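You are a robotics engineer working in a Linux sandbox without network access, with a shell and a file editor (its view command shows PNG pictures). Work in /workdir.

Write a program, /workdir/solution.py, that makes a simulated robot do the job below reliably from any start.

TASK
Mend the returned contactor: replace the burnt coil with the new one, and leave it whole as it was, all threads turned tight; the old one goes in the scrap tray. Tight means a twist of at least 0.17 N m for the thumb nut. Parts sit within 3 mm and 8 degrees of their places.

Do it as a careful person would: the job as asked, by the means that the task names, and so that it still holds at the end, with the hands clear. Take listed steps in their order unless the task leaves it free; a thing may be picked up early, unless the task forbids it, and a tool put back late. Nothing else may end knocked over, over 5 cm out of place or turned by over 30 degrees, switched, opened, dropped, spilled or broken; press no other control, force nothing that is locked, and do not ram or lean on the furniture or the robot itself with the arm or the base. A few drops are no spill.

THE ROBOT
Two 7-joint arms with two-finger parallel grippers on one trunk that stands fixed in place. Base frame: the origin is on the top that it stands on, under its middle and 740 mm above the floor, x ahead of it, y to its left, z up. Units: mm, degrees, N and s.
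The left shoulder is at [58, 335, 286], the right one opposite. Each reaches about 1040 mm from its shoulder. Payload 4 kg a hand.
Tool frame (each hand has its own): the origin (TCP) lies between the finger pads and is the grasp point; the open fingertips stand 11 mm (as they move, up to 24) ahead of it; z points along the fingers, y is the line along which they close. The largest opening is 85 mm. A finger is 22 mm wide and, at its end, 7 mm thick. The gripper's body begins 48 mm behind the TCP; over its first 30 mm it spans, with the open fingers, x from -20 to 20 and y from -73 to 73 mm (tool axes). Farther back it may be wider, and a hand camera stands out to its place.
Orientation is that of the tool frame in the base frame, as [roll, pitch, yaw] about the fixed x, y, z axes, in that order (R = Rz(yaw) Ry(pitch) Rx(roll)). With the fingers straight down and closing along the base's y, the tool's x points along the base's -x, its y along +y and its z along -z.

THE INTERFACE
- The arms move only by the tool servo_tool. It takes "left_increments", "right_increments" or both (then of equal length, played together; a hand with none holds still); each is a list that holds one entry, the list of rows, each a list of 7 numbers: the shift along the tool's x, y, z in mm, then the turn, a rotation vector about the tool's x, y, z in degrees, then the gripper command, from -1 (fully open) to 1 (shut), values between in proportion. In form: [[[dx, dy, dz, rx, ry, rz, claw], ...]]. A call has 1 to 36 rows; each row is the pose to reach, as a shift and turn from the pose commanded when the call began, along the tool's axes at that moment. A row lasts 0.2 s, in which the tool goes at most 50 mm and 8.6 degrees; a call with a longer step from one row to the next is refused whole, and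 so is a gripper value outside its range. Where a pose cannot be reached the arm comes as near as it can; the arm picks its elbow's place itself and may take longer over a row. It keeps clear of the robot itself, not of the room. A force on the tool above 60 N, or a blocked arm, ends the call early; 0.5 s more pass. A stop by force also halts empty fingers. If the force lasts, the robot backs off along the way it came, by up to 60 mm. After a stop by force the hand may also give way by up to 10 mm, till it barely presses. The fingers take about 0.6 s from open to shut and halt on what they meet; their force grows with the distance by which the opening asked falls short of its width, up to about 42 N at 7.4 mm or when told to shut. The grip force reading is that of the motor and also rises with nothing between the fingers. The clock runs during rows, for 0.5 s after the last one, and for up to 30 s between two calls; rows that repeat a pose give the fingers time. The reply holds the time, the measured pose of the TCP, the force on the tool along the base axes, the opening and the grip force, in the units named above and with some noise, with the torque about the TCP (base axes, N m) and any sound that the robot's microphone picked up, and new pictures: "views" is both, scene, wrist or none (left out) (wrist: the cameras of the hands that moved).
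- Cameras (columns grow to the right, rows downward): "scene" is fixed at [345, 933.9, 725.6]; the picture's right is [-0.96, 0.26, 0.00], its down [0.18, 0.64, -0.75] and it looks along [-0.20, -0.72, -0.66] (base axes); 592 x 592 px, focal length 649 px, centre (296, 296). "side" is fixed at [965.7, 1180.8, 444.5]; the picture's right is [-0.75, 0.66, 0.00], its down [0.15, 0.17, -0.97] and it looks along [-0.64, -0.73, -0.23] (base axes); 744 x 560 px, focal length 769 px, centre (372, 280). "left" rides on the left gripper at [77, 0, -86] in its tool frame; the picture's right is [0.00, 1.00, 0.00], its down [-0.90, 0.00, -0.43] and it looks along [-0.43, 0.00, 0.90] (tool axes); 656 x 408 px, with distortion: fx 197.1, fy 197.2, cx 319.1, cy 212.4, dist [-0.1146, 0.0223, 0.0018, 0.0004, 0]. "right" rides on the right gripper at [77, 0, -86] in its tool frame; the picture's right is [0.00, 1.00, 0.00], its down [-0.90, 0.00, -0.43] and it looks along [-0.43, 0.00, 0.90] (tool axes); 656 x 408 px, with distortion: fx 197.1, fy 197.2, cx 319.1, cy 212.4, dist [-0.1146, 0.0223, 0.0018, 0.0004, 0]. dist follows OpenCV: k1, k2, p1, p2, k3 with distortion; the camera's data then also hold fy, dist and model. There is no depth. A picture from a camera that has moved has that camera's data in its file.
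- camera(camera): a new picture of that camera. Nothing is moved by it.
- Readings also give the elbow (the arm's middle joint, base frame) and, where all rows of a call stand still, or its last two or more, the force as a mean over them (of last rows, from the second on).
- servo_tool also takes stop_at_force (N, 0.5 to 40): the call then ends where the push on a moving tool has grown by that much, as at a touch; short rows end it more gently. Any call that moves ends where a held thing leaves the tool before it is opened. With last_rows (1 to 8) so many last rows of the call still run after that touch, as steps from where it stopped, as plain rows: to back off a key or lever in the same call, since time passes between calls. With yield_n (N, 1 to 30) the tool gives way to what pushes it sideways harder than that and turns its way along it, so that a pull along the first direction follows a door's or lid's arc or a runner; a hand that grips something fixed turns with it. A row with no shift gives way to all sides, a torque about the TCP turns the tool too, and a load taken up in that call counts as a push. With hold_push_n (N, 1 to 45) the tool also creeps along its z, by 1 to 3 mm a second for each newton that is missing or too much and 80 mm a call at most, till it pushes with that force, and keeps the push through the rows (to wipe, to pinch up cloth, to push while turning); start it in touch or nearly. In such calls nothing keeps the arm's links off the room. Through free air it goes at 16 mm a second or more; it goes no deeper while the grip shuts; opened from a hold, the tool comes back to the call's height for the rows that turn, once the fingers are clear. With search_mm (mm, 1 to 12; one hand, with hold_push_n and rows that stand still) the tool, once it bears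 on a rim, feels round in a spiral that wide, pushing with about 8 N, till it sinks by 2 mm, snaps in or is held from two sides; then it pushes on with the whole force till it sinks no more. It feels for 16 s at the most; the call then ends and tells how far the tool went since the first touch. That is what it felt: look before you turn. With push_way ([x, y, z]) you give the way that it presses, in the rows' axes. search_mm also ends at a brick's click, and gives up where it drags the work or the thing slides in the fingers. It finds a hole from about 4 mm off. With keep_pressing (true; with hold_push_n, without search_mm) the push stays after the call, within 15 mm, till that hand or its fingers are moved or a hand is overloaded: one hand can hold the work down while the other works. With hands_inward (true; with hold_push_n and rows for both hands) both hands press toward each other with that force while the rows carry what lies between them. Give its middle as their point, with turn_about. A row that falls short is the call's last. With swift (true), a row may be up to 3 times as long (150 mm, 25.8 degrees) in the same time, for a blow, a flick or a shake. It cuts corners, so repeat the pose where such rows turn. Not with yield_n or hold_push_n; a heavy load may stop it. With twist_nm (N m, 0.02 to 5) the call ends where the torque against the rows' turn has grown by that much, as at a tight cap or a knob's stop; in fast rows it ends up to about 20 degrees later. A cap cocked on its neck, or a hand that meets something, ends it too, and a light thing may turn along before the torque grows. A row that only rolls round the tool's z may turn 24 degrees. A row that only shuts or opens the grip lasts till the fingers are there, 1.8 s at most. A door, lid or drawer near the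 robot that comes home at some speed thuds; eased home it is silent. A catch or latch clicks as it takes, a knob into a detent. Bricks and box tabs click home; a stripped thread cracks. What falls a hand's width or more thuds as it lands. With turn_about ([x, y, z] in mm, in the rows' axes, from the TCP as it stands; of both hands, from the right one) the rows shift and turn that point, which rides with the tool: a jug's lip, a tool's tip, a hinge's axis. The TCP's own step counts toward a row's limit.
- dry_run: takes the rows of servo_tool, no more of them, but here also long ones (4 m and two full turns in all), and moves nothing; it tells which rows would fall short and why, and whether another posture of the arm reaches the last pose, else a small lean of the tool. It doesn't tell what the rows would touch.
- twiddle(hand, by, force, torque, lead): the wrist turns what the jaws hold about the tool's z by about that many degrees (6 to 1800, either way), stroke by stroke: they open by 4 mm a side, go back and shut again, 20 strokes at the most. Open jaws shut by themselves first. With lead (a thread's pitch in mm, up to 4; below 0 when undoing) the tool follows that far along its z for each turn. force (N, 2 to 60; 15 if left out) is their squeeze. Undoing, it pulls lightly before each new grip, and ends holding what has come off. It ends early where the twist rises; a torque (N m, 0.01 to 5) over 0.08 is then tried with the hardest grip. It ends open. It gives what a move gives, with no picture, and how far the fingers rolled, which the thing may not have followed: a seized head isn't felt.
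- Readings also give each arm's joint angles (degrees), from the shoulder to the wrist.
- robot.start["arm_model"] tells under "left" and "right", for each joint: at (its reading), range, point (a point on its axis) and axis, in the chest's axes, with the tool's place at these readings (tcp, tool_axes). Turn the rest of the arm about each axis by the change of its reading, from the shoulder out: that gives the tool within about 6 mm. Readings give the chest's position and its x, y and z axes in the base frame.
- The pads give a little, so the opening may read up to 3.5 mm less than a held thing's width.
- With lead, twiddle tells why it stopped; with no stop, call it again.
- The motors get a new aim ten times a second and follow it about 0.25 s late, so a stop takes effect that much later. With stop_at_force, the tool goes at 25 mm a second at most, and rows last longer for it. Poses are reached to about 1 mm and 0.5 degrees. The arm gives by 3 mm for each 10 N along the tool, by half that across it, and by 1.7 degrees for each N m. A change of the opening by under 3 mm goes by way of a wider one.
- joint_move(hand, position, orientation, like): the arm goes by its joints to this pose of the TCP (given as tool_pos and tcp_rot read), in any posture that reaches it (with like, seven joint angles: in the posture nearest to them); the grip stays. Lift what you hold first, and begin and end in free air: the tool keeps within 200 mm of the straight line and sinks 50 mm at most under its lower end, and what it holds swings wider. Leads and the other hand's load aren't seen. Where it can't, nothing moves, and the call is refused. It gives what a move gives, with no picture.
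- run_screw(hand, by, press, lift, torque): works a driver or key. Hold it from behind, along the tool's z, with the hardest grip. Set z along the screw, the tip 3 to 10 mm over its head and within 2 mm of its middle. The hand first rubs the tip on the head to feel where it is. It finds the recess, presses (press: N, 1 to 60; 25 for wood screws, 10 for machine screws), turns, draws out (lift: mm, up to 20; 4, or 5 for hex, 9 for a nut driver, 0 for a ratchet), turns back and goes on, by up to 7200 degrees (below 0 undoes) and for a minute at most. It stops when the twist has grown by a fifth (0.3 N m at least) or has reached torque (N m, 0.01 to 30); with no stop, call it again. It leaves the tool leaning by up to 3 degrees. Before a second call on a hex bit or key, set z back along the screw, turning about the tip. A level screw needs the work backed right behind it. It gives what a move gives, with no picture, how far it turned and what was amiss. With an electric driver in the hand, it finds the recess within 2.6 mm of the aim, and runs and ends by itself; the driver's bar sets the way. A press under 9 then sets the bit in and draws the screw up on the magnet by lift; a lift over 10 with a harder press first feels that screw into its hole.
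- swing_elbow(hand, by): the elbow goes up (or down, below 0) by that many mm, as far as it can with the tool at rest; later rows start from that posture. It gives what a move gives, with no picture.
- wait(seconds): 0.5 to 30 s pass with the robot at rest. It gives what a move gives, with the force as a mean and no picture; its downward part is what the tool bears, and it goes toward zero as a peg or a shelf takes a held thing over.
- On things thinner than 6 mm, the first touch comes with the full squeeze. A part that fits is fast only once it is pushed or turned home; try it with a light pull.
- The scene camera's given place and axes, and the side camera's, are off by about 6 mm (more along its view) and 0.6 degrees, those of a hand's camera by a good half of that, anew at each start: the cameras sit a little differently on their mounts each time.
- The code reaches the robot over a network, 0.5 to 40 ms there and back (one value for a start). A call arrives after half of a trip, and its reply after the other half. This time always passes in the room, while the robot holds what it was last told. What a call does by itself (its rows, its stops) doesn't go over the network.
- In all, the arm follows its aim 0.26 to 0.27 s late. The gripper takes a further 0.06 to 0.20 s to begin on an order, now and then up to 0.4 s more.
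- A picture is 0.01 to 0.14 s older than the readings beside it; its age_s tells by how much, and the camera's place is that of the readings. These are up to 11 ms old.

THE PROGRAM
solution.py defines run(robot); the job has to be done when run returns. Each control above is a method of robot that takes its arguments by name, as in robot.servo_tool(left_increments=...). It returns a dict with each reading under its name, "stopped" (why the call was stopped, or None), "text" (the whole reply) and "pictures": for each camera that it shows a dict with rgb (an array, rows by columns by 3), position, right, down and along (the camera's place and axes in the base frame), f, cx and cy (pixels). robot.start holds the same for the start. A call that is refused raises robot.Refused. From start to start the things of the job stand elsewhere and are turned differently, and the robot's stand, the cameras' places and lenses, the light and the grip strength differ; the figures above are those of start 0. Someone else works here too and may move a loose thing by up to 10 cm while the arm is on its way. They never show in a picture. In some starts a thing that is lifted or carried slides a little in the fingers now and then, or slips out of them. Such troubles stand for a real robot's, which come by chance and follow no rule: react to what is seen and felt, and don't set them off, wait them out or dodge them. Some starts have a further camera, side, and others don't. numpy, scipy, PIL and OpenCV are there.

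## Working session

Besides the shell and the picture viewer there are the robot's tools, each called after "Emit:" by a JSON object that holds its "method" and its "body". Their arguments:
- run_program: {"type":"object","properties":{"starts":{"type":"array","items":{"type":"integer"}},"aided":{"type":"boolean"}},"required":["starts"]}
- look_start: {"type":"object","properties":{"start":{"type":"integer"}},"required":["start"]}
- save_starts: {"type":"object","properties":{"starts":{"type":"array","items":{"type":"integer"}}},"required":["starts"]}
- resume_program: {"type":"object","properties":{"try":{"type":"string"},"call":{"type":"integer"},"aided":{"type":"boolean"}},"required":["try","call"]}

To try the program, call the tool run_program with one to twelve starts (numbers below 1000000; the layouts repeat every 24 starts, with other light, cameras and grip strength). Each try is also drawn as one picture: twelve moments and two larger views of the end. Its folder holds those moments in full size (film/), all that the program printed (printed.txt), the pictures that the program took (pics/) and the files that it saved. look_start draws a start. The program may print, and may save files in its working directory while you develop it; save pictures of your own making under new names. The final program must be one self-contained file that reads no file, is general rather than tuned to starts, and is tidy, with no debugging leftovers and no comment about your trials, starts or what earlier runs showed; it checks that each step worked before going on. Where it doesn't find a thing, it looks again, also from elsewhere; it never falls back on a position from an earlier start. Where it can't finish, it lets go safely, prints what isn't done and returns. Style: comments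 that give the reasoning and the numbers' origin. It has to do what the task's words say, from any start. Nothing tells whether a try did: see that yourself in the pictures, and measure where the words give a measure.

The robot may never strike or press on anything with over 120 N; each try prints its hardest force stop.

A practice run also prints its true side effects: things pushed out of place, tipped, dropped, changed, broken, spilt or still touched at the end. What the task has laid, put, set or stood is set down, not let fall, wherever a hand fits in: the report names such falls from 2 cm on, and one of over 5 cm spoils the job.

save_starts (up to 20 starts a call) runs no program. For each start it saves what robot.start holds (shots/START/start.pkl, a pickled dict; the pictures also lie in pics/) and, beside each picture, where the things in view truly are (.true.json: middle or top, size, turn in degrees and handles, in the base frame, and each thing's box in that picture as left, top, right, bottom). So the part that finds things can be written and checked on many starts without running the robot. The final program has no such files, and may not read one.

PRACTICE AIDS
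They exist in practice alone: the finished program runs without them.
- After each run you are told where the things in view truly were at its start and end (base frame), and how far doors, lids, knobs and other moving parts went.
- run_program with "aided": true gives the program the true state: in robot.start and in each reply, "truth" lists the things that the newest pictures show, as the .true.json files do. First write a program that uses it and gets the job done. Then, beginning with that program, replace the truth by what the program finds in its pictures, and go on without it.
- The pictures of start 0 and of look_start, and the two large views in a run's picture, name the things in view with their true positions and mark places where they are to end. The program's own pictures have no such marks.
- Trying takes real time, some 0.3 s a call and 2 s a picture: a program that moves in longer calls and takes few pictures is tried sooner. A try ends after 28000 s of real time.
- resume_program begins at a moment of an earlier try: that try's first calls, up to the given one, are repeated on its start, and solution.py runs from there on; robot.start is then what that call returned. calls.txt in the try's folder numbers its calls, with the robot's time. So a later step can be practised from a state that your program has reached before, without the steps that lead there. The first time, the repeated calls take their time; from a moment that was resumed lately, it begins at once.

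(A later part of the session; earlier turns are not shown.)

```bash
cd /workdir && cat src/c_vision.py
```

```text
# ---------------------------------------------------------------------------
# Seeing: the models are laid over the pictures and moved till they match.
# ---------------------------------------------------------------------------

def sample(image, uv):
    flat = np.asarray(uv, np.float32).reshape(-1, 2)
    table = np.resize(flat, (len(flat) // 512 + 1, 512, 2))    # remap takes no very long rows
    values = cv2.remap(image, table, None, cv2.INTER_LINEAR, borderMode=cv2.BORDER_REPLICATE)
    return values.reshape(-1, 3)[:len(flat)].reshape(*uv.shape[:-1], 3)


def colour_of(tone):
    """Brightness and two hues of pixels, such that shading changes only the first."""
    r, g, b = np.moveaxis(tone, -1, 0)
    light = (r + g + b) / 3
    return np.stack([np.log(light + 0.08), (r - g) / (light + 0.15), ((r + g) / 2 - b) / (light + 0.15)], -1)


def likelihood(colour, material):
    """Log density of a colour on a material, with long tails for glints and blurred edges."""
    off = np.sum(((colour - MEAN[material]) / SPREAD[material]) ** 2, axis=-1)
    return -4.5 * np.log1p(off / 6) - np.log(SPREAD[material]).sum(-1)


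def evidence(colour, material, behind):
    """How much better a colour fits the material than whatever would be seen without it."""
    ground = np.maximum(likelihood(colour, MATERIALS.index('bench')), likelihood(colour, MATERIALS.index('shade')) - 1)
    ground = np.maximum(ground - np.where(behind == 0, 0, 2), likelihood(colour, behind))
    gain = likelihood(colour, material) - np.maximum(ground, 0)
    # A pale part on the pale bench tells nothing either way, so a small loss counts as none.
    return np.clip(gain - np.clip(gain, -1.5, 0), -3, 3) / 3


class Camera:
    """The correction to a camera's given place, in its own axes, and how well that is known."""

    def __init__(self):
        self.mount = np.eye(4)
        self.stiffness = np.diag(1 / np.square((3, 3, 6, 0.35, 0.35, 0.35)))    # the stated errors


class View:
    def __init__(self, picture, camera, near=()):
        self.camera, self.near = camera, list(near)
        u, _, vt = np.linalg.svd(np.column_stack([picture['right'], picture['down'], picture['along']]))
        self.given = frame(picture['position'], u @ vt)
        self.focal = np.array([picture['f'], picture.get('fy', picture['f'])])
        self.middle = np.array([picture['cx'], picture['cy']]) - 0.5
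        self.dist = np.array(picture.get('dist', np.zeros(5)), float)
        rgb = np.asarray(picture['rgb'], np.float32)
        # Most of the brighter half of a picture is bench: that sets white balance and exposure.
        pixels = rgb[::6, ::6].reshape(-1, 3)
        light = pixels.min(1)
        self.tone = rgb / np.maximum(np.median(pixels[light >= np.median(light)], axis=0), 1)

    @property
    def pose(self):
        return self.given @ self.camera.mount

    @property
    def eye(self):
        return self.pose[:3, 3]

    def project(self, points):
        """Pixel coordinates, and whether they lie in the picture."""
        local = apply(inv(self.pose), points)
        x, y = np.moveaxis(local[..., :2] / np.maximum(local[..., 2:], 1), -1, 0)
        k1, k2, p1, p2, k3 = self.dist
        r2 = np.minimum(x * x + y * y, 9)
        radial = 1 + r2 * (k1 + r2 * (k2 + r2 * k3))
        uv = self.middle + self.focal * np.stack([x * radial + 2 * p1 * x * y + p2 * (r2 + 2 * x * x),
                                                  y * radial + 2 * p2 * x * y + p1 * (r2 + 2 * y * y)], -1)
        inside = (uv > 2).all(-1) & (uv < np.array(self.tone.shape[1::-1]) - 3).all(-1)
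        return uv, inside & (local[..., 2] > 20) & (r2 < 4)

    def pixel(self, point):
        """The width of a pixel at that point, in mm."""
        return norm(point - self.eye) / self.focal[0]

    def grid(self, centre, step, count):
        """A square of points around centre, facing the camera, and its two directions."""
        across = swing(Z, unit(centre - self.eye))[:, :2].T
        ticks = np.arange(-count, count + 1) * step
        return centre + np.stack(np.meshgrid(ticks, ticks), -1) @ across, across

    def trace(self, things, points):
        """What is seen toward the points: distance, index of the thing, material, face number.

        The robot's own parts count as things past the end of the list."""
        rays = unit(points.reshape(-1, 3) - self.eye)
        depth = np.full(len(rays), np.inf)
        owner, material, face = np.full(len(rays), -1), np.zeros(len(rays), int), np.zeros(len(rays))
        for index, thing in enumerate([*things, *self.near]):
            shape, toward = thing.shape, thing.centre - self.eye
            some = np.flatnonzero(rays @ toward > np.sqrt(max(0, toward @ toward - shape.radius ** 2)) - 1)
            if not len(some):
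                continue
            eye, local = apply(inv(thing.pose), self.eye), rays[some] @ thing.pose[:3, :3]
            far, solid, axis = shape.cast(eye, local)
            nearer = far < depth[some]
            some, far, solid, axis, local = some[nearer], far[nearer], solid[nearer], axis[nearer], local[nearer]
            level = (eye + local * far[:, None])[np.arange(len(far)), axis]
            level = np.where(shape.round[solid] & (axis < 2), solid, level)
            depth[some], owner[some], material[some] = far, index, shape.material[solid]
            face[some] = 1e5 * (index + 1) + 1e3 * (4 * material[some] + axis) + level
        return [a.reshape(points.shape[:-1]) for a in (depth, owner, material, face)]


def match_edges(view, thing, others, reach):
    """Looks for each visible edge of the model within reach pixels of where it should be.

    Returns the points, the directions across the edges, the offsets found along these (mm),
    the width of a pixel there, and how clear each edge was (0 to 1)."""
    spacing = max(3 * view.pixel(thing.centre), thing.shape.radius / 16)
    points, along, _ = thing.shape.outline(apply(inv(thing.pose), view.eye), spacing)
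    points, along = apply(thing.pose, points), along @ thing.pose[:3, :3].T
    across = np.cross(unit(points - view.eye), along)
    keep = view.project(points)[1] & (norm(across) > 0.3)
    points, along, across = points[keep], along[keep], unit(across[keep])
    pixel = view.pixel(points)
    aside = across * pixel[:, None]
    depth, owner, material, face = view.trace([thing, *others], points + np.multiply.outer([-0.7, 0, 0.7], aside))
    keep = ((depth[1] > norm(points - view.eye) - 0.8) & (np.abs(face[0] - face[2]) > 0.5)
            & (owner == 0).any(0) & (owner <= len(others)).all(0))
    points, along, across, pixel, aside = (a[keep] for a in (points, along, across, pixel, aside))
    material = material[:, keep]

    # The profile across each edge, in half pixels, averaged over three pixels along it.
    offsets = np.arange(-2 * reach - 3, 2 * reach + 4) / 2
    uv = view.project(points)[0]
    step, slide = view.project(points + aside)[0] - uv, unit(view.project(points + 0.1 * along)[0] - uv)
    line = uv[:, None] + offsets[:, None] * step[:, None]
    profile = np.mean([sample(view.tone, line + s * slide[:, None]) for s in (-1, 0, 1)], axis=0)
    slope = norm(profile[:, 4:] + profile[:, 3:-1] - profile[:, 1:-3] - profile[:, :-4]) / 2
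    before, peak, after = slope[:, :-2], slope[:, 1:-1], slope[:, 2:]
    contrast = peak / (profile[:, 3:-3].mean(-1) + 0.2)
    clear = contrast ** 2 / (contrast ** 2 + 0.1 ** 2) * ((peak >= before) & (peak > after))
    colour = colour_of(profile)
    sides = likelihood(colour[:, :-6], material[0][:, None]) + likelihood(colour[:, 6:], material[2][:, None])
    merit = (np.log(clear + 1e-3) + 0.5 * np.log(contrast + 1e-3) + 0.15 * sides
             - (offsets[3:-3] / reach) ** 2)
    best = np.arange(len(points)), merit.argmax(1)
    bend = np.minimum(before[best] - 2 * peak[best] + after[best], -1e-6)
    found = offsets[3:-3][best[1]] + np.clip((before[best] - after[best]) / bend, -1, 1) / 4
    return points, across, found * pixel, pixel, clear[best]


# How far a pose may be off (mm and degrees), by the way a thing is supported.
LEVEL = (10, 10, 0.01, 0.01, 0.01, 10)
FREE = (6, 6, 6, 8, 8, 8)
PINCHED = (0.3, 0.3, 4, 0.4, 0.4, 0.4)    # between the pads, its weight may make it slide down
SWUNG = (3, 3, 4, 6, 6, 1)                # and it may turn about the line between them
FIXED = (0.01,) * 6


def fit(thing, views, others, spread, reaches=(6, 4, 3, 2, 2), calibrate=0.0):
    """Moves the thing till its edges lie on those in the pictures (Gauss-Newton).

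    With calibrate, the camera's place on its mount is solved for as well. Its value is the share
    of the knowledge gained that is kept, as errors of the model do not average out."""
    camera = views[0].camera
    stiffness, total = np.zeros((12, 12)), np.zeros(12)
    stiffness[:6, :6] = np.diag(1 / np.square(spread))
    stiffness[6:, 6:] = camera.stiffness if calibrate else 1e9 * np.eye(6)
    for reach in reaches:
        table = []
        for view in views:
            points, across, found, pixel, clear = match_edges(view, thing, others, reach)
            by_thing = np.c_[across, np.radians(np.cross(points - thing.centre, across))]
            by_camera = -np.c_[across, np.radians(np.cross(points - view.eye, across))] @ np.kron(np.eye(2), view.pose[:3, :3])
            table.append(np.c_[np.c_[by_thing, by_camera, found] / pixel[:, None], clear])
        rows, offsets, weights = np.split(np.vstack(table), [12, 13], axis=1)
        step = np.zeros(12)
        for width in reach * np.array([1, 0.6, 0.4, 0.3, 0.25]):
            weighted = (rows * weights / (1 + ((offsets - rows @ step[:, None]) / width) ** 2)).T
            normal = weighted @ rows + stiffness
            step = np.linalg.solve(normal, weighted @ offsets[:, 0] - stiffness @ total)
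        total += step
        thing.pose = shifted(turned(thing.pose, step[3:6], thing.centre), step[:3])
        if calibrate:
            camera.mount = camera.mount @ frame(step[6:9], rot(step[9:]))
    if calibrate:
        camera.stiffness += calibrate * (np.linalg.inv(np.linalg.inv(normal)[6:, 6:]) - camera.stiffness)


def agreement(thing, views, others):
    """The share of the model's edges that the pictures show, and the mean evidence of its colours."""
    edges, colours = [np.zeros(10)], [np.zeros(10)]    # a thing hardly in view is not well seen
    for view in views:
        _, _, found, pixel, clear = match_edges(view, thing, others, 2)
        edges.append(clear * np.exp(-0.5 * (found / pixel / 0.8) ** 2))
        points, _ = view.grid(thing.centre, thing.shape.radius / 18, 20)
        uv, inside = view.project(points)
        _, owner, material, _ = view.trace([thing, *others], points)
        shown = inside & (owner == 0)
        if shown.any():
            behind = view.trace(others, points[shown])[2]
            colours.append(evidence(colour_of(sample(view.tone, uv[shown])), material[shown], behind))
    return np.concatenate(edges).mean(), np.concatenate(colours).mean()


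def grain(image):
    """The direction of the edges in a small picture, as a doubled angle times their clearness."""
    gx, gy = (cv2.Sobel(image, cv2.CV_32F, *d) / 4 for d in ((1, 0), (0, 1)))
    xx, yy, xy = ((a * b).sum(-1) for a, b in ((gx, gx), (gy, gy), (gx, gy)))
    floor = (0.15 * (image.mean(-1) + 0.2)) ** 2
    return cv2.GaussianBlur(np.stack([xx - yy, 2 * xy], -1) / (xx + yy + floor)[..., None], (0, 0), 0.7)


def smoothed(view, centre, step):
    return cv2.GaussianBlur(view.tone, (0, 0), max(0.3, 0.4 * step / view.pixel(centre)))


def template_scores(shape, attitudes, view, others, centre, step, size, margin):
    """Slides a small drawing of the shape in each attitude over the picture around centre."""
    points, across = view.grid(centre, step, size + margin)
    uv, inside = view.project(points)
    depth, owner, behind, _ = view.trace(others, points)
    shown = inside & (depth > norm(centre - view.eye) - 0.5 * shape.radius) & (owner < len(others))
    tone = sample(smoothed(view, centre, step), uv)
    materials = np.unique(shape.material)
    layers = np.dstack([*(evidence(colour_of(tone), m, behind) for m in materials), grain(tone)]) * shown[..., None]
    side = 2 * size + 1
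    patches = np.lib.stride_tricks.sliding_window_view(layers.astype(np.float32), (side, side), (0, 1))
    patches = patches.reshape((2 * margin + 1) ** 2, -1)

    rays = unit(view.grid(centre, step, size)[0].reshape(-1, 3) - view.eye)
    paint = np.random.default_rng(0).random((3 * len(MATERIALS) + 1, 3), np.float32)
    drawings = []
    for R in attitudes:
        far, solid, axis = shape.cast((view.eye - centre) @ R + shape.centre, rays @ R)
        material = np.where(np.isfinite(far), shape.material[solid], -1).reshape(side, side)
        edges = grain(paint[np.where(material < 0, -1, 3 * material + axis.reshape(side, side))])
        # Edges are scaled so that a busy drawing has no advantage over a plain one.
        edges *= 2 * size / (np.sqrt((edges ** 2).sum()) + 1e-6)
        drawings.append(np.concatenate([material == materials[:, None, None], np.moveaxis(edges, -1, 0)]).ravel())
    return (patches @ np.array(drawings, np.float32).T).reshape(2 * margin + 1, 2 * margin + 1, -1), across


def propose(shape, attitudes, views, others, centre, radius, supports, count):
    """The best few poses of a shape that rests at one of the heights in supports near centre."""
    size = 15
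    step = shape.radius / (size - 1)
    ticks = np.arange(-radius, radius + 1, step)
    drops = np.array([-((shape.hull - shape.centre) @ R[2]).min() for R in attitudes])
    places = np.array(list(itertools.product(centre[0] + ticks, centre[1] + ticks, supports)))
    places = places[:, None] + drops[:, None] * Z
    centre = places.mean((0, 1))
    margin = min(22, int(np.abs(places - centre).max() / step) + 2)
    total = np.zeros(places.shape[:2])
    for view in views:
        if view.project(centre)[1]:
            scores, across = template_scores(shape, attitudes, view, others, centre, step, size, margin)
            rays, toward = places - view.eye, centre - view.eye
            on_grid = (rays * (toward @ toward / (rays @ toward))[..., None] - toward) @ across.T
            cell = np.clip(np.rint(on_grid / step).astype(int) + margin, 0, 2 * margin)
            total += scores[cell[..., 1], cell[..., 0], np.arange(len(attitudes))]
    poses = []
    for a in np.argsort(-total.max(0)):
        R, place = attitudes[a], places[total[:, a].argmax(), a]
        pose = frame(place - R @ shape.centre, R)
        if len(poses) < count and all(norm(rotvec(R.T @ p[:3, :3])) > 25 for p in poses):
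            poses.append(pose)
    return poses, total.max() / size ** 2


def seeds(telltales, size, height, views, others, centre, radius):
    """Places where unexplained patches of the telltale colours show, the strongest first."""
    step = max(4.0, size / 6)
    ticks = np.arange(-radius, radius + 1, step)
    points = np.stack([*np.meshgrid(centre[0] + ticks, centre[1] + ticks), np.full((len(ticks),) * 2, height)], -1)
    votes, voters = 0, 1
    for view in views:
        uv, inside = view.project(points)
        _, owner, behind, _ = view.trace(others, points)
        colour = colour_of(sample(view.tone, uv))
        # What belongs to a known thing is no news, and neither is the blur along its rim.
        ground = cv2.dilate(behind.astype(np.uint8), np.ones((5, 5)))    # strong colours come last in the list
        signs = [weight * evidence(colour, MATERIALS.index(m), ground) * ~grown(behind == MATERIALS.index(m), 2)
                 for m, weight in telltales.items()]
        busy = np.isin(owner, [i for i, t in enumerate(others) if t.shape in (LEAFLET, LEAFLET_STAND)]) | (owner >= len(others))
        shown = inside & ~grown(busy, 2)
        sign = np.maximum(np.max(signs, axis=0), 0) * shown
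        # A patch much larger than the thing is something else.
        patch = cv2.GaussianBlur(sign, (0, 0), 0.35 * size / step) - cv2.GaussianBlur(sign, (0, 0), 1.2 * size / step)
        # Things beyond the bench show at another place in each picture, so no one picture counts for much.
        patch = np.maximum(patch, 0)
        votes, voters = votes + patch / (patch + 0.05), voters + cv2.GaussianBlur(1.0 * shown, (0, 0), 2)
    strength = votes / voters
    window = np.ones((int(2 * size / step) | 1,) * 2)
    peaks = (strength >= cv2.dilate(strength, window)) & (strength > 0.04)
    return points[peaks][np.argsort(-strength[peaks])]


def grown(mask, cells):
    return cv2.dilate(mask.astype(np.uint8), np.ones((2 * cells + 1,) * 2)).astype(bool)
```

```bash
cd /workdir && cat src/d_arm.py
```

```text
# ---------------------------------------------------------------------------
# The arms: reach, clearance and motion.
# ---------------------------------------------------------------------------

UPPER_ARM, FOREARM, HAND = 421.0, 314.0, 309.5    # link lengths, from the arm model
MAX_TILT = 55                                     # beyond this the hand's body meets the bench
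APPROACH = 60                                     # the straight run into and out of a grasp
HIGH = 380                                        # well above everything on the bench
SQUEEZE = 12                                      # asked below a part's width: the full grip force


class Mishap(Exception):
    """A step went wrong in a way that a fresh look and another try may put right."""


class NoWay(Mishap):
    """The arm cannot get to a pose."""


class Stuck(Exception):
    """The job cannot be finished."""


def down(heading):
    """Fingers straight down, with the camera (the tool's x) toward that bearing."""
    return rot(heading * Z) @ np.diag([1.0, -1.0, -1.0])


def backed(tool, distance):
    return tool @ frame(-distance * Z)


def apart(tools, tool, upward=1.0):
    """How far poses are from one another: a degree of turn moves the hand camera by about a millimetre."""
    shift = (tools[..., :3, 3] - tool[..., :3, 3]) * (1, 1, upward)
    return norm(shift) + angle_between(tools[..., :3, 0], tool[..., :3, 0])


def rod(start, end, radius):
    """A link of the robot as a thing."""
    start, length = np.asarray(start, float), norm(np.subtract(end, start))
    shape = Shape(disc('grey', 0, 0, 2 * radius, (0, length)))
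    return Thing('robot', shape, frame(start, swing(Z, unit(end - start))))


# The stand between the arms: foot, clamp and leaning pole, measured in the room's pictures.
STAND = [rod((0, 0, 0), (0, 0, 70), 50), rod((-95, 0, 100), (80, 0, 100), 36), rod((0, 0, 70), (-175, 0, 900), 28)]


@functools.lru_cache
def hand_spheres(opening):
    """Rows of x, y, z and radius that enclose the hand, in the tool frame."""
    inner, tip = opening / 2, fingertip(opening)
    half = [(x, inner + 3.5, tip - z, 3.7) for x in (-7.3, 0, 7.3) for z in (3.7, 11, 20, 30)]
    half += [(x, inner + 10, tip - z, 5.5) for x in (-5, 5) for z in (11, 22, 34)]
    half += [(0, inner + 12, tip - 50, 17), (0, 30 + 0.6 * inner, -55, 19), (0, 45, -78, 21), (0, 16, -68, 21),
             (22, 22, -100, 22), (-22, 22, -100, 22), (65, 25, -152, 25)]
    body = [(83, 0, -100, 25), (60, 0, -115, 18), (-45, 0, -96, 25)] + [(0, 0, -z, 47) for z in range(124, 320, 31)]
    return np.vstack([half, np.array(half) * (1, -1, 1, 1), body])


@functools.lru_cache(16)
def load_spheres(shape):
    """Spheres that fill a held part's bounding box, in its own frame."""
    radius = 6.0
    ticks = [np.linspace(-h, h, int(h / 5) + 2) for h in shape.size / 2 - radius]
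    points = shape.centre + np.array(list(itertools.product(*ticks)))
    points = points[shape.distance(points) < 2]
    return np.c_[points, np.full(len(points), radius)]


def gaps(points, radii, things):
    """For each row of spheres, the least distance to any of the things."""
    least = np.full(len(points), 200.0)
    for thing in things:
        local, shape = apply(inv(thing.pose), points), thing.shape
        gap = norm(np.maximum(np.abs(local - shape.centre) - shape.size / 2, 0)) - radii
        close = gap < 25
        gap[close] = shape.distance(local[close]) - np.broadcast_to(radii, gap.shape)[close]
        least = np.minimum(least, gap.min(-1, initial=np.inf))
    return least


def detour(a, b, free, tries):
    """Waypoints between two polar poses, found by growing a random tree from each till they meet."""
    chance, trees = np.random.default_rng(1), ([[a]], [[b]])
    scale = np.array([8, 1, 1, 3, 3, 1])    # about how many mm each coordinate moves the hand
    for k in range(tries):
        tree, other, margin = trees[k % 2], trees[1 - k % 2], max(7, 14 - 18 * k / tries)
        target = a + chance.random(6) * (b - a) + chance.normal(size=6) * (15, 130, 0, 10, 10, 60)
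        target[2] = chance.uniform(max(80, min(a[2], b[2])), HIGH)
        branch = min(tree, key=lambda path: norm((path[-1] - target) * scale))
        node = branch[-1] + (target - branch[-1]) * chance.random(6) * (chance.random(6) < 0.6)
        if not free(branch[-1], node, margin):
            continue
        tree.append([*branch, node])
        rest = min(other, key=lambda path: norm((path[-1] - node) * scale))
        if free(node, rest[-1], margin):
            way = [*branch, node, *rest[::-1]][::1 - 2 * (k % 2)]
            for i in range(len(way) - 2, 0, -1):
                if free(way[i - 1], way[i + 1], margin):
                    del way[i]
            return way
    return []


class Arm:
    def __init__(self, cell, name):
        self.cell, self.name, self.camera = cell, name, Camera()
        base, shoulder = self.joint_points()[:2]
        self.shoulder = np.r_[base[:2], shoulder[2]]
        self.column = rod(self.shoulder * (1, 1, 0), self.shoulder + 50 * Z, 48)
        self.tower = rod(self.shoulder * (1, 1, 0), self.shoulder + 430 * Z, 48)    # with the upper arm over it
        self.aim, self.opening = self.pose, 85.0
        self.barred = []    # tool poses that the arm could not get to
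        # Places to wait at, above everything on the bench, and the arm's links there.
        rests = [self.from_polar([turn, distance, HIGH, 0, 0, 0]) for turn in range(-165, 166, 15) for distance in (270, 380, 490)]
        self.rests = [(rest, self.links(rest)) for rest in rests]
        self.lens = apply(inv(self.pose), cell.robot.start['pictures'][name]['position'])
        self.held = self.hold = None    # the part in the fingers, and its pose in the tool frame

    def reading(self, key):
        return np.array(self.cell.reply[f'{self.name}_{key}'], float)[()]

    @property
    def pose(self):
        return frame(self.reading('tool_pos'),
                     Rotation.from_euler('xyz', self.reading('tcp_rot'), degrees=True).as_matrix())

    def joint_points(self):
        start = self.cell.robot.start
        model, T = start['arm_model'][self.name], frame(start['chest position'], np.transpose(start['chest axes']))
        points = []
        for point, axis, at, now in zip(model['point'], model['axis'], model['at'], self.reading('joint angles')):
            points.append(apply(T, point))
            T = T @ turned(np.eye(4), unit(axis) * (now - at), np.array(point))
        return points

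    def links(self, tool=None):
        """Shoulder, upper arm, forearm, wrist and camera: as they stand now, or would at a tool pose.

        The sizes of the first two are those that the servo keeps the other hand away from."""
        if tool is None:
            (base, shoulder, _, elbow, _, wrist, _), tool = self.joint_points(), self.pose
            axis = unit((shoulder - base) * (1, 1, 0))
        else:
            (elbow,), (wrist,), _, _ = self.posture(tool[None])
            axis = np.sign(self.shoulder[1]) * unit(np.cross(Z, wrist - self.shoulder))
        over = 45 * unit(wrist - elbow)
        palm, camera, behind = apply(tool, [(0, 0, -80), (108, 0, -115), (-70, 0, -115)])
        return [rod(self.shoulder - 54 * axis, self.shoulder + 54 * axis, 47),
                rod(self.shoulder + 40 * axis, elbow + 35 * axis, 47),
                rod(elbow - over, wrist + over, 55), rod(wrist, palm, 50), rod(camera, behind, 45)]

    def fingers(self):
        return Thing('robot', finger_shape(self.reading('grip_width')), self.pose)

    # -- what the arm can do ------------------------------------------------

    def posture(self, tools):
        """Elbow, wrist, last joint's angle and room to the joint limits, with the elbow kept up."""
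        x, z = tools[:, :3, 0], tools[:, :3, 2]
        wrist = tools[:, :3, 3] - HAND * z
        line = wrist - self.shoulder
        span, side = norm(line), unit(np.cross(Z, line))
        lift = np.arccos(np.clip((UPPER_ARM ** 2 + span ** 2 - FOREARM ** 2) / (2 * UPPER_ARM * span), -1, 1))[:, None]
        elbow = self.shoulder + UPPER_ARM * (np.cos(lift) * unit(line) + np.sin(lift) * np.cross(unit(line), side))
        forearm = unit(wrist - elbow)
        hinge, bend = unit(np.cross(forearm, z)), angle_between(forearm, z)
        roll = np.degrees(np.arctan2(np.sum(x * hinge, -1), np.sum(x * np.cross(z, hinge), -1)))
        tilt = angle_between(z, -Z)
        # The elbow's range allows a span of 243 to 735 mm, the wrist bends by 117 degrees at most,
        # and a nearly straight wrist would have to spin to follow a tilt.
        room = np.min([(span - 246) / 3, (728 - span) / 3, 112 - bend, bend - np.minimum(tilt + 2, 15),
                       125 - angle_between(hinge, side), 168 - np.abs(roll), 170 - np.abs(bearing(line)),
                       (MAX_TILT - tilt) * 5, (norm(line[:, :2]) - 170) / 3], axis=0)
        return elbow, wrist, roll, room

    def spheres(self, tools, opening, load=None):
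        local = hand_spheres(opening) if load is None else np.vstack([hand_spheres(opening), load])
        return local[:, :3] @ tools[:, :3, :3].transpose(0, 2, 1) + tools[:, None, :3, 3], local[:, 3]

    def link_spheres(self, tools):
        elbow, wrist, _, _ = self.posture(tools)
        t = np.linspace(0.15, 1, 7)[:, None]
        return np.hstack([a[:, None] + t * (b - a)[:, None] for a, b in ((elbow, wrist), (self.shoulder[None], elbow))]), 50.0

    def lowest(self, tools, opening):
        """How high the hand is over the bench."""
        local = hand_spheres(opening)
        return (tools[:, 2, :3] @ local[:, :3].T - local[:, 3]).min(1) + tools[:, 2, 3]

    def run_out(self, tools, opening, things):
        """The clearance at the start, part way along and at the end of the straight run out of each grasp."""
        way = np.vstack([backed(tools, distance) for distance in (0, APPROACH / 3, APPROACH)])
        return self.clearance(way, opening, things, bench=False).reshape(3, -1)

    def clearance(self, tools, opening, things, load=None, bench=True):
        """The least gap between the arm at each tool pose and the bench, the stand or the things."""
        fixed = [*STAND, *things, self.other.tower, *self.cell.bounds()]
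        points, radii = self.spheres(tools, opening, load)
        gap = np.minimum(gaps(points, radii, [*fixed, self.column]), gaps(*self.link_spheres(tools), fixed))
        # The servo keeps the gripper's body a centimetre farther from the other arm than it must.
        palm = np.array([(0, side * (42 + opening / 10), -70) for side in (1, -1)]) @ tools[:, :3, :3].transpose(0, 2, 1)
        gap = np.min([gap, gaps(palm + tools[:, None, :3, 3], 31, [self.other.tower]), self.from_barred(tools)], axis=0)
        return np.minimum(gap, (points[..., 2] - radii).min(1)) if bench else gap

    def crowding(self, tools):
        """How far camera or wrist reach into the space that the other arm may need for its shoulder."""
        points = np.array([(83, 0, -100), (0, 0, -40), (0, 0, -250)]) @ tools[:, :3, :3].transpose(0, 2, 1)
        distance = norm((points + tools[:, None, :3, 3] - self.other.shoulder)[..., :2])
        return np.maximum(0, np.array([135, 150, 145]) - distance) @ (0.6, 0.5, 0.5)

    def from_barred(self, tools):
        """Below zero near a pose that the arm could not get to. The hand comes from above, so height counts little."""
        gap = np.full(len(tools), 200.0)
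        for barred in self.barred:
            gap = np.minimum(gap, apart(tools, barred, upward=0.1) - 12)
        return gap

    @property
    def other(self):
        return next(arm for arm in self.cell.arms if arm is not self)

    def polar(self, tool):
        """Bearing and distance from the shoulder, height, tilt and roll. Moving evenly in these
        keeps the hand off its own column and the last joint inside its range."""
        line = tool[:3, 3] - self.shoulder * (1, 1, 0)
        R = rot(-bearing(line) * Z) @ tool[:3, :3]
        lean = swing(-Z, R[:, 2])
        roll = bearing(lean.T @ R[:, 0])
        roll += 360 * np.round((self.posture(tool[None])[2][0] - roll) / 360)
        return np.array([bearing(line), norm(line[:2]), line[2], *rotvec(lean)[:2], roll])

    def from_polar(self, polar):
        turn, distance, height, lean_x, lean_y, roll = polar
        return frame(self.shoulder * (1, 1, 0), rot(turn * Z)) @ frame((distance, 0, height),
                                                                     rot((lean_x, lean_y, 0)) @ down(roll))

    def leg(self, a, b, stride, turn, eased=False):
        """Tool poses from polar a to b, at most stride mm and turn degrees apart."""
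        d = b - a
        length = norm([np.radians(d[0]) * max(a[1], b[1]), d[1], d[2]])
        angle = abs(d[0] + d[5]) + norm(d[3:5]) + abs(d[0]) * np.radians(max(norm(a[3:5]), norm(b[3:5])))
        speeds = np.ones(int(max(length / stride, angle / turn)) + 1)
        if eased:
            speeds = np.r_[0.3, 0.7, speeds[1:], 0.7, 0.3]
        return [self.from_polar(a + d * s) for s in np.cumsum(speeds) / speeds.sum()]

    def route(self, goal, patience):
        """Polar waypoints to the goal: straight, else as low over things as will do, else round them."""
        things = [*self.cell.things_but(self.held), *self.other.links(), self.other.fingers()]
        load = None
        if self.held:
            load = load_spheres(self.held.shape).copy()
            load[:, :3] = apply(self.hold, load[:, :3])
        opening = max(self.opening, self.reading('grip_width'))
        ends = np.array([self.aim, goal])
        slack, end_gaps = min(0, self.posture(ends)[3].min()) - 3, self.clearance(ends, opening, things, load)
        barred = min(0, self.from_barred(ends)[0] - 1)
        if self.from_barred(ends)[1] < barred or end_gaps[1] < min(-3, end_gaps[0]):
            return None

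        def free(a, b, margin=14):
            tools = np.array([self.from_polar(a), *self.leg(a, b, 12, 6)])
            _, _, roll, room = self.posture(tools)
            if room.min() < slack or np.abs(np.diff(roll)).max() > 45 or self.from_barred(tools).min() < barred:
                return False
            # Near either end the way may be as tight as that end is.
            needed = np.minimum(margin, (end_gaps - 2 + apart(tools[:, None], ends) / 30).min(1))
            return (self.clearance(tools, opening, things, load) >= needed).all()

        def raised(polar, height):
            return np.r_[polar[:2], max(polar[2], height), polar[3:]]

        def legs(way):
            return [(p, q) for p, q in zip(way, way[1:]) if np.abs(p - q).max() > 1e-3]

        a, b = self.polar(self.aim), self.polar(goal)
        heights = [h for h in (0, 110, 150, 190, 240, 310, HIGH) if h == 0 or h > min(a[2], b[2])]
        ways = [[a, b]] * bool(abs(a[2] - b[2]) < 30 or norm(ends[0, :2, 3] - ends[1, :2, 3]) < 30)
        ways += [[a, raised(a, h or b[2]), raised(b, h or a[2]), b] for h in heights]
        for way in ways:
            if all(free(p, q) for p, q in legs(way)):
                return legs(way)
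        return legs(detour(a, b, free, patience)) or None

    # -- moving -------------------------------------------------------------

    def send(self, rows, **options):
        """One servo call. Returns why it stopped early, or None."""
        rows = np.array(rows, float)
        tools = [self.aim @ frame(row[:3], rot(row[3:6])) for row in rows]
        self.aim, self.opening = tools[-1], rows[-1, 6]
        rows[:, 6] = np.clip(1 - 2 * rows[:, 6] / 85, -1, 1)
        reply = self.cell.call('servo_tool', **{f'{self.name}_increments': [rows.tolist()]}, **options)
        short = re.search(r'\d+', ' '.join(str(value) for key, value in reply.items() if 'out of reach' in key))
        if reply['stopped'] or short or 'hold_push_n' in options:
            self.aim = self.pose
        if self.held:
            # Empty fingers close to the opening asked, which is well under the part's width.
            if self.reading('grip_width') < self.opening + SQUEEZE / 3:
                self.held.sure, self.held = False, None
                raise Mishap('a part slipped out of the fingers')
            self.held.pose = self.pose @ self.hold
        if short:
            self.barred.append(tools[min(int(short[0]), len(tools)) - 1])
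            self.raise_elbow()
            raise NoWay(f'the {self.name} arm fell short of a pose')
        return reply['stopped']

    def follow(self, tools, **options):
        while tools:
            steps = [inv(self.aim) @ tool for tool in tools[:36]]
            rows = [[*step[:3, 3], *rotvec(step[:3, :3]), self.opening] for step in steps]
            # Rotation vectors wrap at half a turn, so a call ends before that.
            rows = list(itertools.takewhile(lambda row: norm(row[3:6]) < 150, rows))
            stopped = self.send(rows, **options)
            if stopped:
                return stopped
            tools = tools[len(rows):]
        return None

    def room_to_roll(self, angle):
        """How much of this turn about the tool's z the servo would carry out, less a margin."""
        turns = np.linspace(0, angle + np.copysign(8, angle), 37)
        rows = [[0, 0, 0, 0, 0, turn, 1 - 2 * self.opening / 85] for turn in turns[1:]]
        reply = self.cell.robot.dry_run(**{f'{self.name}_increments': [rows]})
        short = re.search(r'fall short: row (\d+)', reply['text'])
        return turns[int(short[1]) - 1 if short else -1] - np.copysign(8, angle)

    def elbow_drift(self):
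        return norm(self.reading('elbow') - self.posture(self.pose[None])[0][0])

    def raise_elbow(self, allowed=20):
        """The servo lets the elbow wander and the upper arm twist as the hand turns; planning counts on neither."""
        if not self.held:
            self.untwist(max(20, allowed / 2))
        if self.elbow_drift() > allowed:
            self.cell.call('swing_elbow', hand=self.name, by=300)
            self.aim = self.pose

    def untwist(self, allowed=20):
        """High up, where the hand may swing about, the arm can go by its joints to the posture of posture()."""
        if self.aim[2, 3] < HIGH - 40 or abs(self.reading('joint angles')[2]) < allowed:
            return
        (elbow,), (wrist,), (roll,), _ = self.posture(self.aim[None])
        upper, fore, side = elbow - self.shoulder, wrist - elbow, -np.sign(self.shoulder[1])
        outward = unit((wrist - self.shoulder) * (1, 1, 0))
        like = [side * bearing(outward), 90 - angle_between(upper, outward), 0, angle_between(upper, fore), 0,
                angle_between(fore, -Z), side * roll]
        with contextlib.suppress(self.cell.robot.Refused):
            self.cell.call('joint_move', hand=self.name, position=self.reading('tool_pos').tolist(),
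                           orientation=self.reading('tcp_rot').tolist(), like=np.round(like, 1).tolist())
        self.aim = self.pose

    def unwind(self):
        """Takes the hand up, if it can get there, and sets the arm's posture right."""
        turn, distance, *_, roll = self.polar(self.aim)
        for goal in (self.from_polar([turn, np.clip(distance, 300, 490), HIGH, 0, 0, np.clip(roll, -90, 90)]),
                     shifted(self.aim, (HIGH - self.aim[2, 3]) * Z)):
            with contextlib.suppress(NoWay):
                if self.aim[2, 3] < HIGH - 40:
                    self.go(goal, patience=250)
        self.untwist()
        self.raise_elbow()

    def go(self, goal, patience):
        legs = self.route(goal, patience)
        if legs is None:
            self.barred.append(goal)
            raise NoWay(f'the {self.name} arm has no free way')
        tools = [tool for a, b in legs for tool in self.leg(a, b, 42, 7.8, eased=True)]
        self.other.barred.clear()
        try:
            if self.follow(tools + [goal]):
                raise Mishap(f'the {self.name} arm was stopped on its way')
        except NoWay:
            if apart(self.barred[-1], goal, upward=0.1) < 50:
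                self.barred.append(goal)
            raise

    def travel(self, goal, right_of_way=True):
        if apart(self.aim, goal) < 3:
            return
        self.raise_elbow(allowed=90)
        if self.elbow_drift() > 130 and not self.held:
            self.unwind()
        if right_of_way:
            self.cell.make_way(self, goal)
        self.go(goal, patience=900 if right_of_way else 250)
        if right_of_way:
            self.cell.make_way(self, goal)

    def try_travel(self, goal, right_of_way=True):
        """For poses that can be done without. Says whether the arm got there."""
        try:
            self.travel(goal, right_of_way)
        except NoWay:
            return False
        return True

    def slide(self, goal, stride, force=None, **options):
        """Moves straight, stride mm a row. With a force (N), stops at a touch and says so."""
        start, step = self.aim, inv(self.aim) @ goal
        count = int(max(norm(step[:3, 3]) / stride, norm(rotvec(step[:3, :3])) / 5)) + 1
        tools = [start @ part_of(step, s) for s in np.arange(1, count + 1) / count]
        if self.follow(tools, **options, **({'stop_at_force': force} if force else {})):
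            return True
        # Each pose is missed by up to 1 mm at random, but a miss that persists is an error of the aim.
        self.aim = self.aim @ part_of(inv(self.aim) @ self.pose, 0.3)
        return False

    def roll(self, angle):
        self.send([[0, 0, 0, 0, 0, turn, self.opening] for turn in np.linspace(0, angle, int(abs(angle) / 20) + 2)[1:]])

    def set_fingers(self, opening):
        self.send([[0, 0, 0, 0, 0, 0, min(opening, 85)]] * 2)
        return float(self.reading('grip_width'))

    def look(self):
        picture = self.cell.robot.camera(camera=self.name)['pictures'][self.name]
        near = [self.fingers(), self.other.fingers(), *self.other.links(), *self.cell.fixtures()]
        if self.held:
            near.append(Thing('held', self.held.shape, self.pose @ self.hold))
        # The camera's given place and the tool's reading differ by a millimetre. The tool's counts,
        # since what is seen is to be reached with it.
        return View({**picture, 'position': apply(self.pose, self.lens)}, self.camera, near)
```

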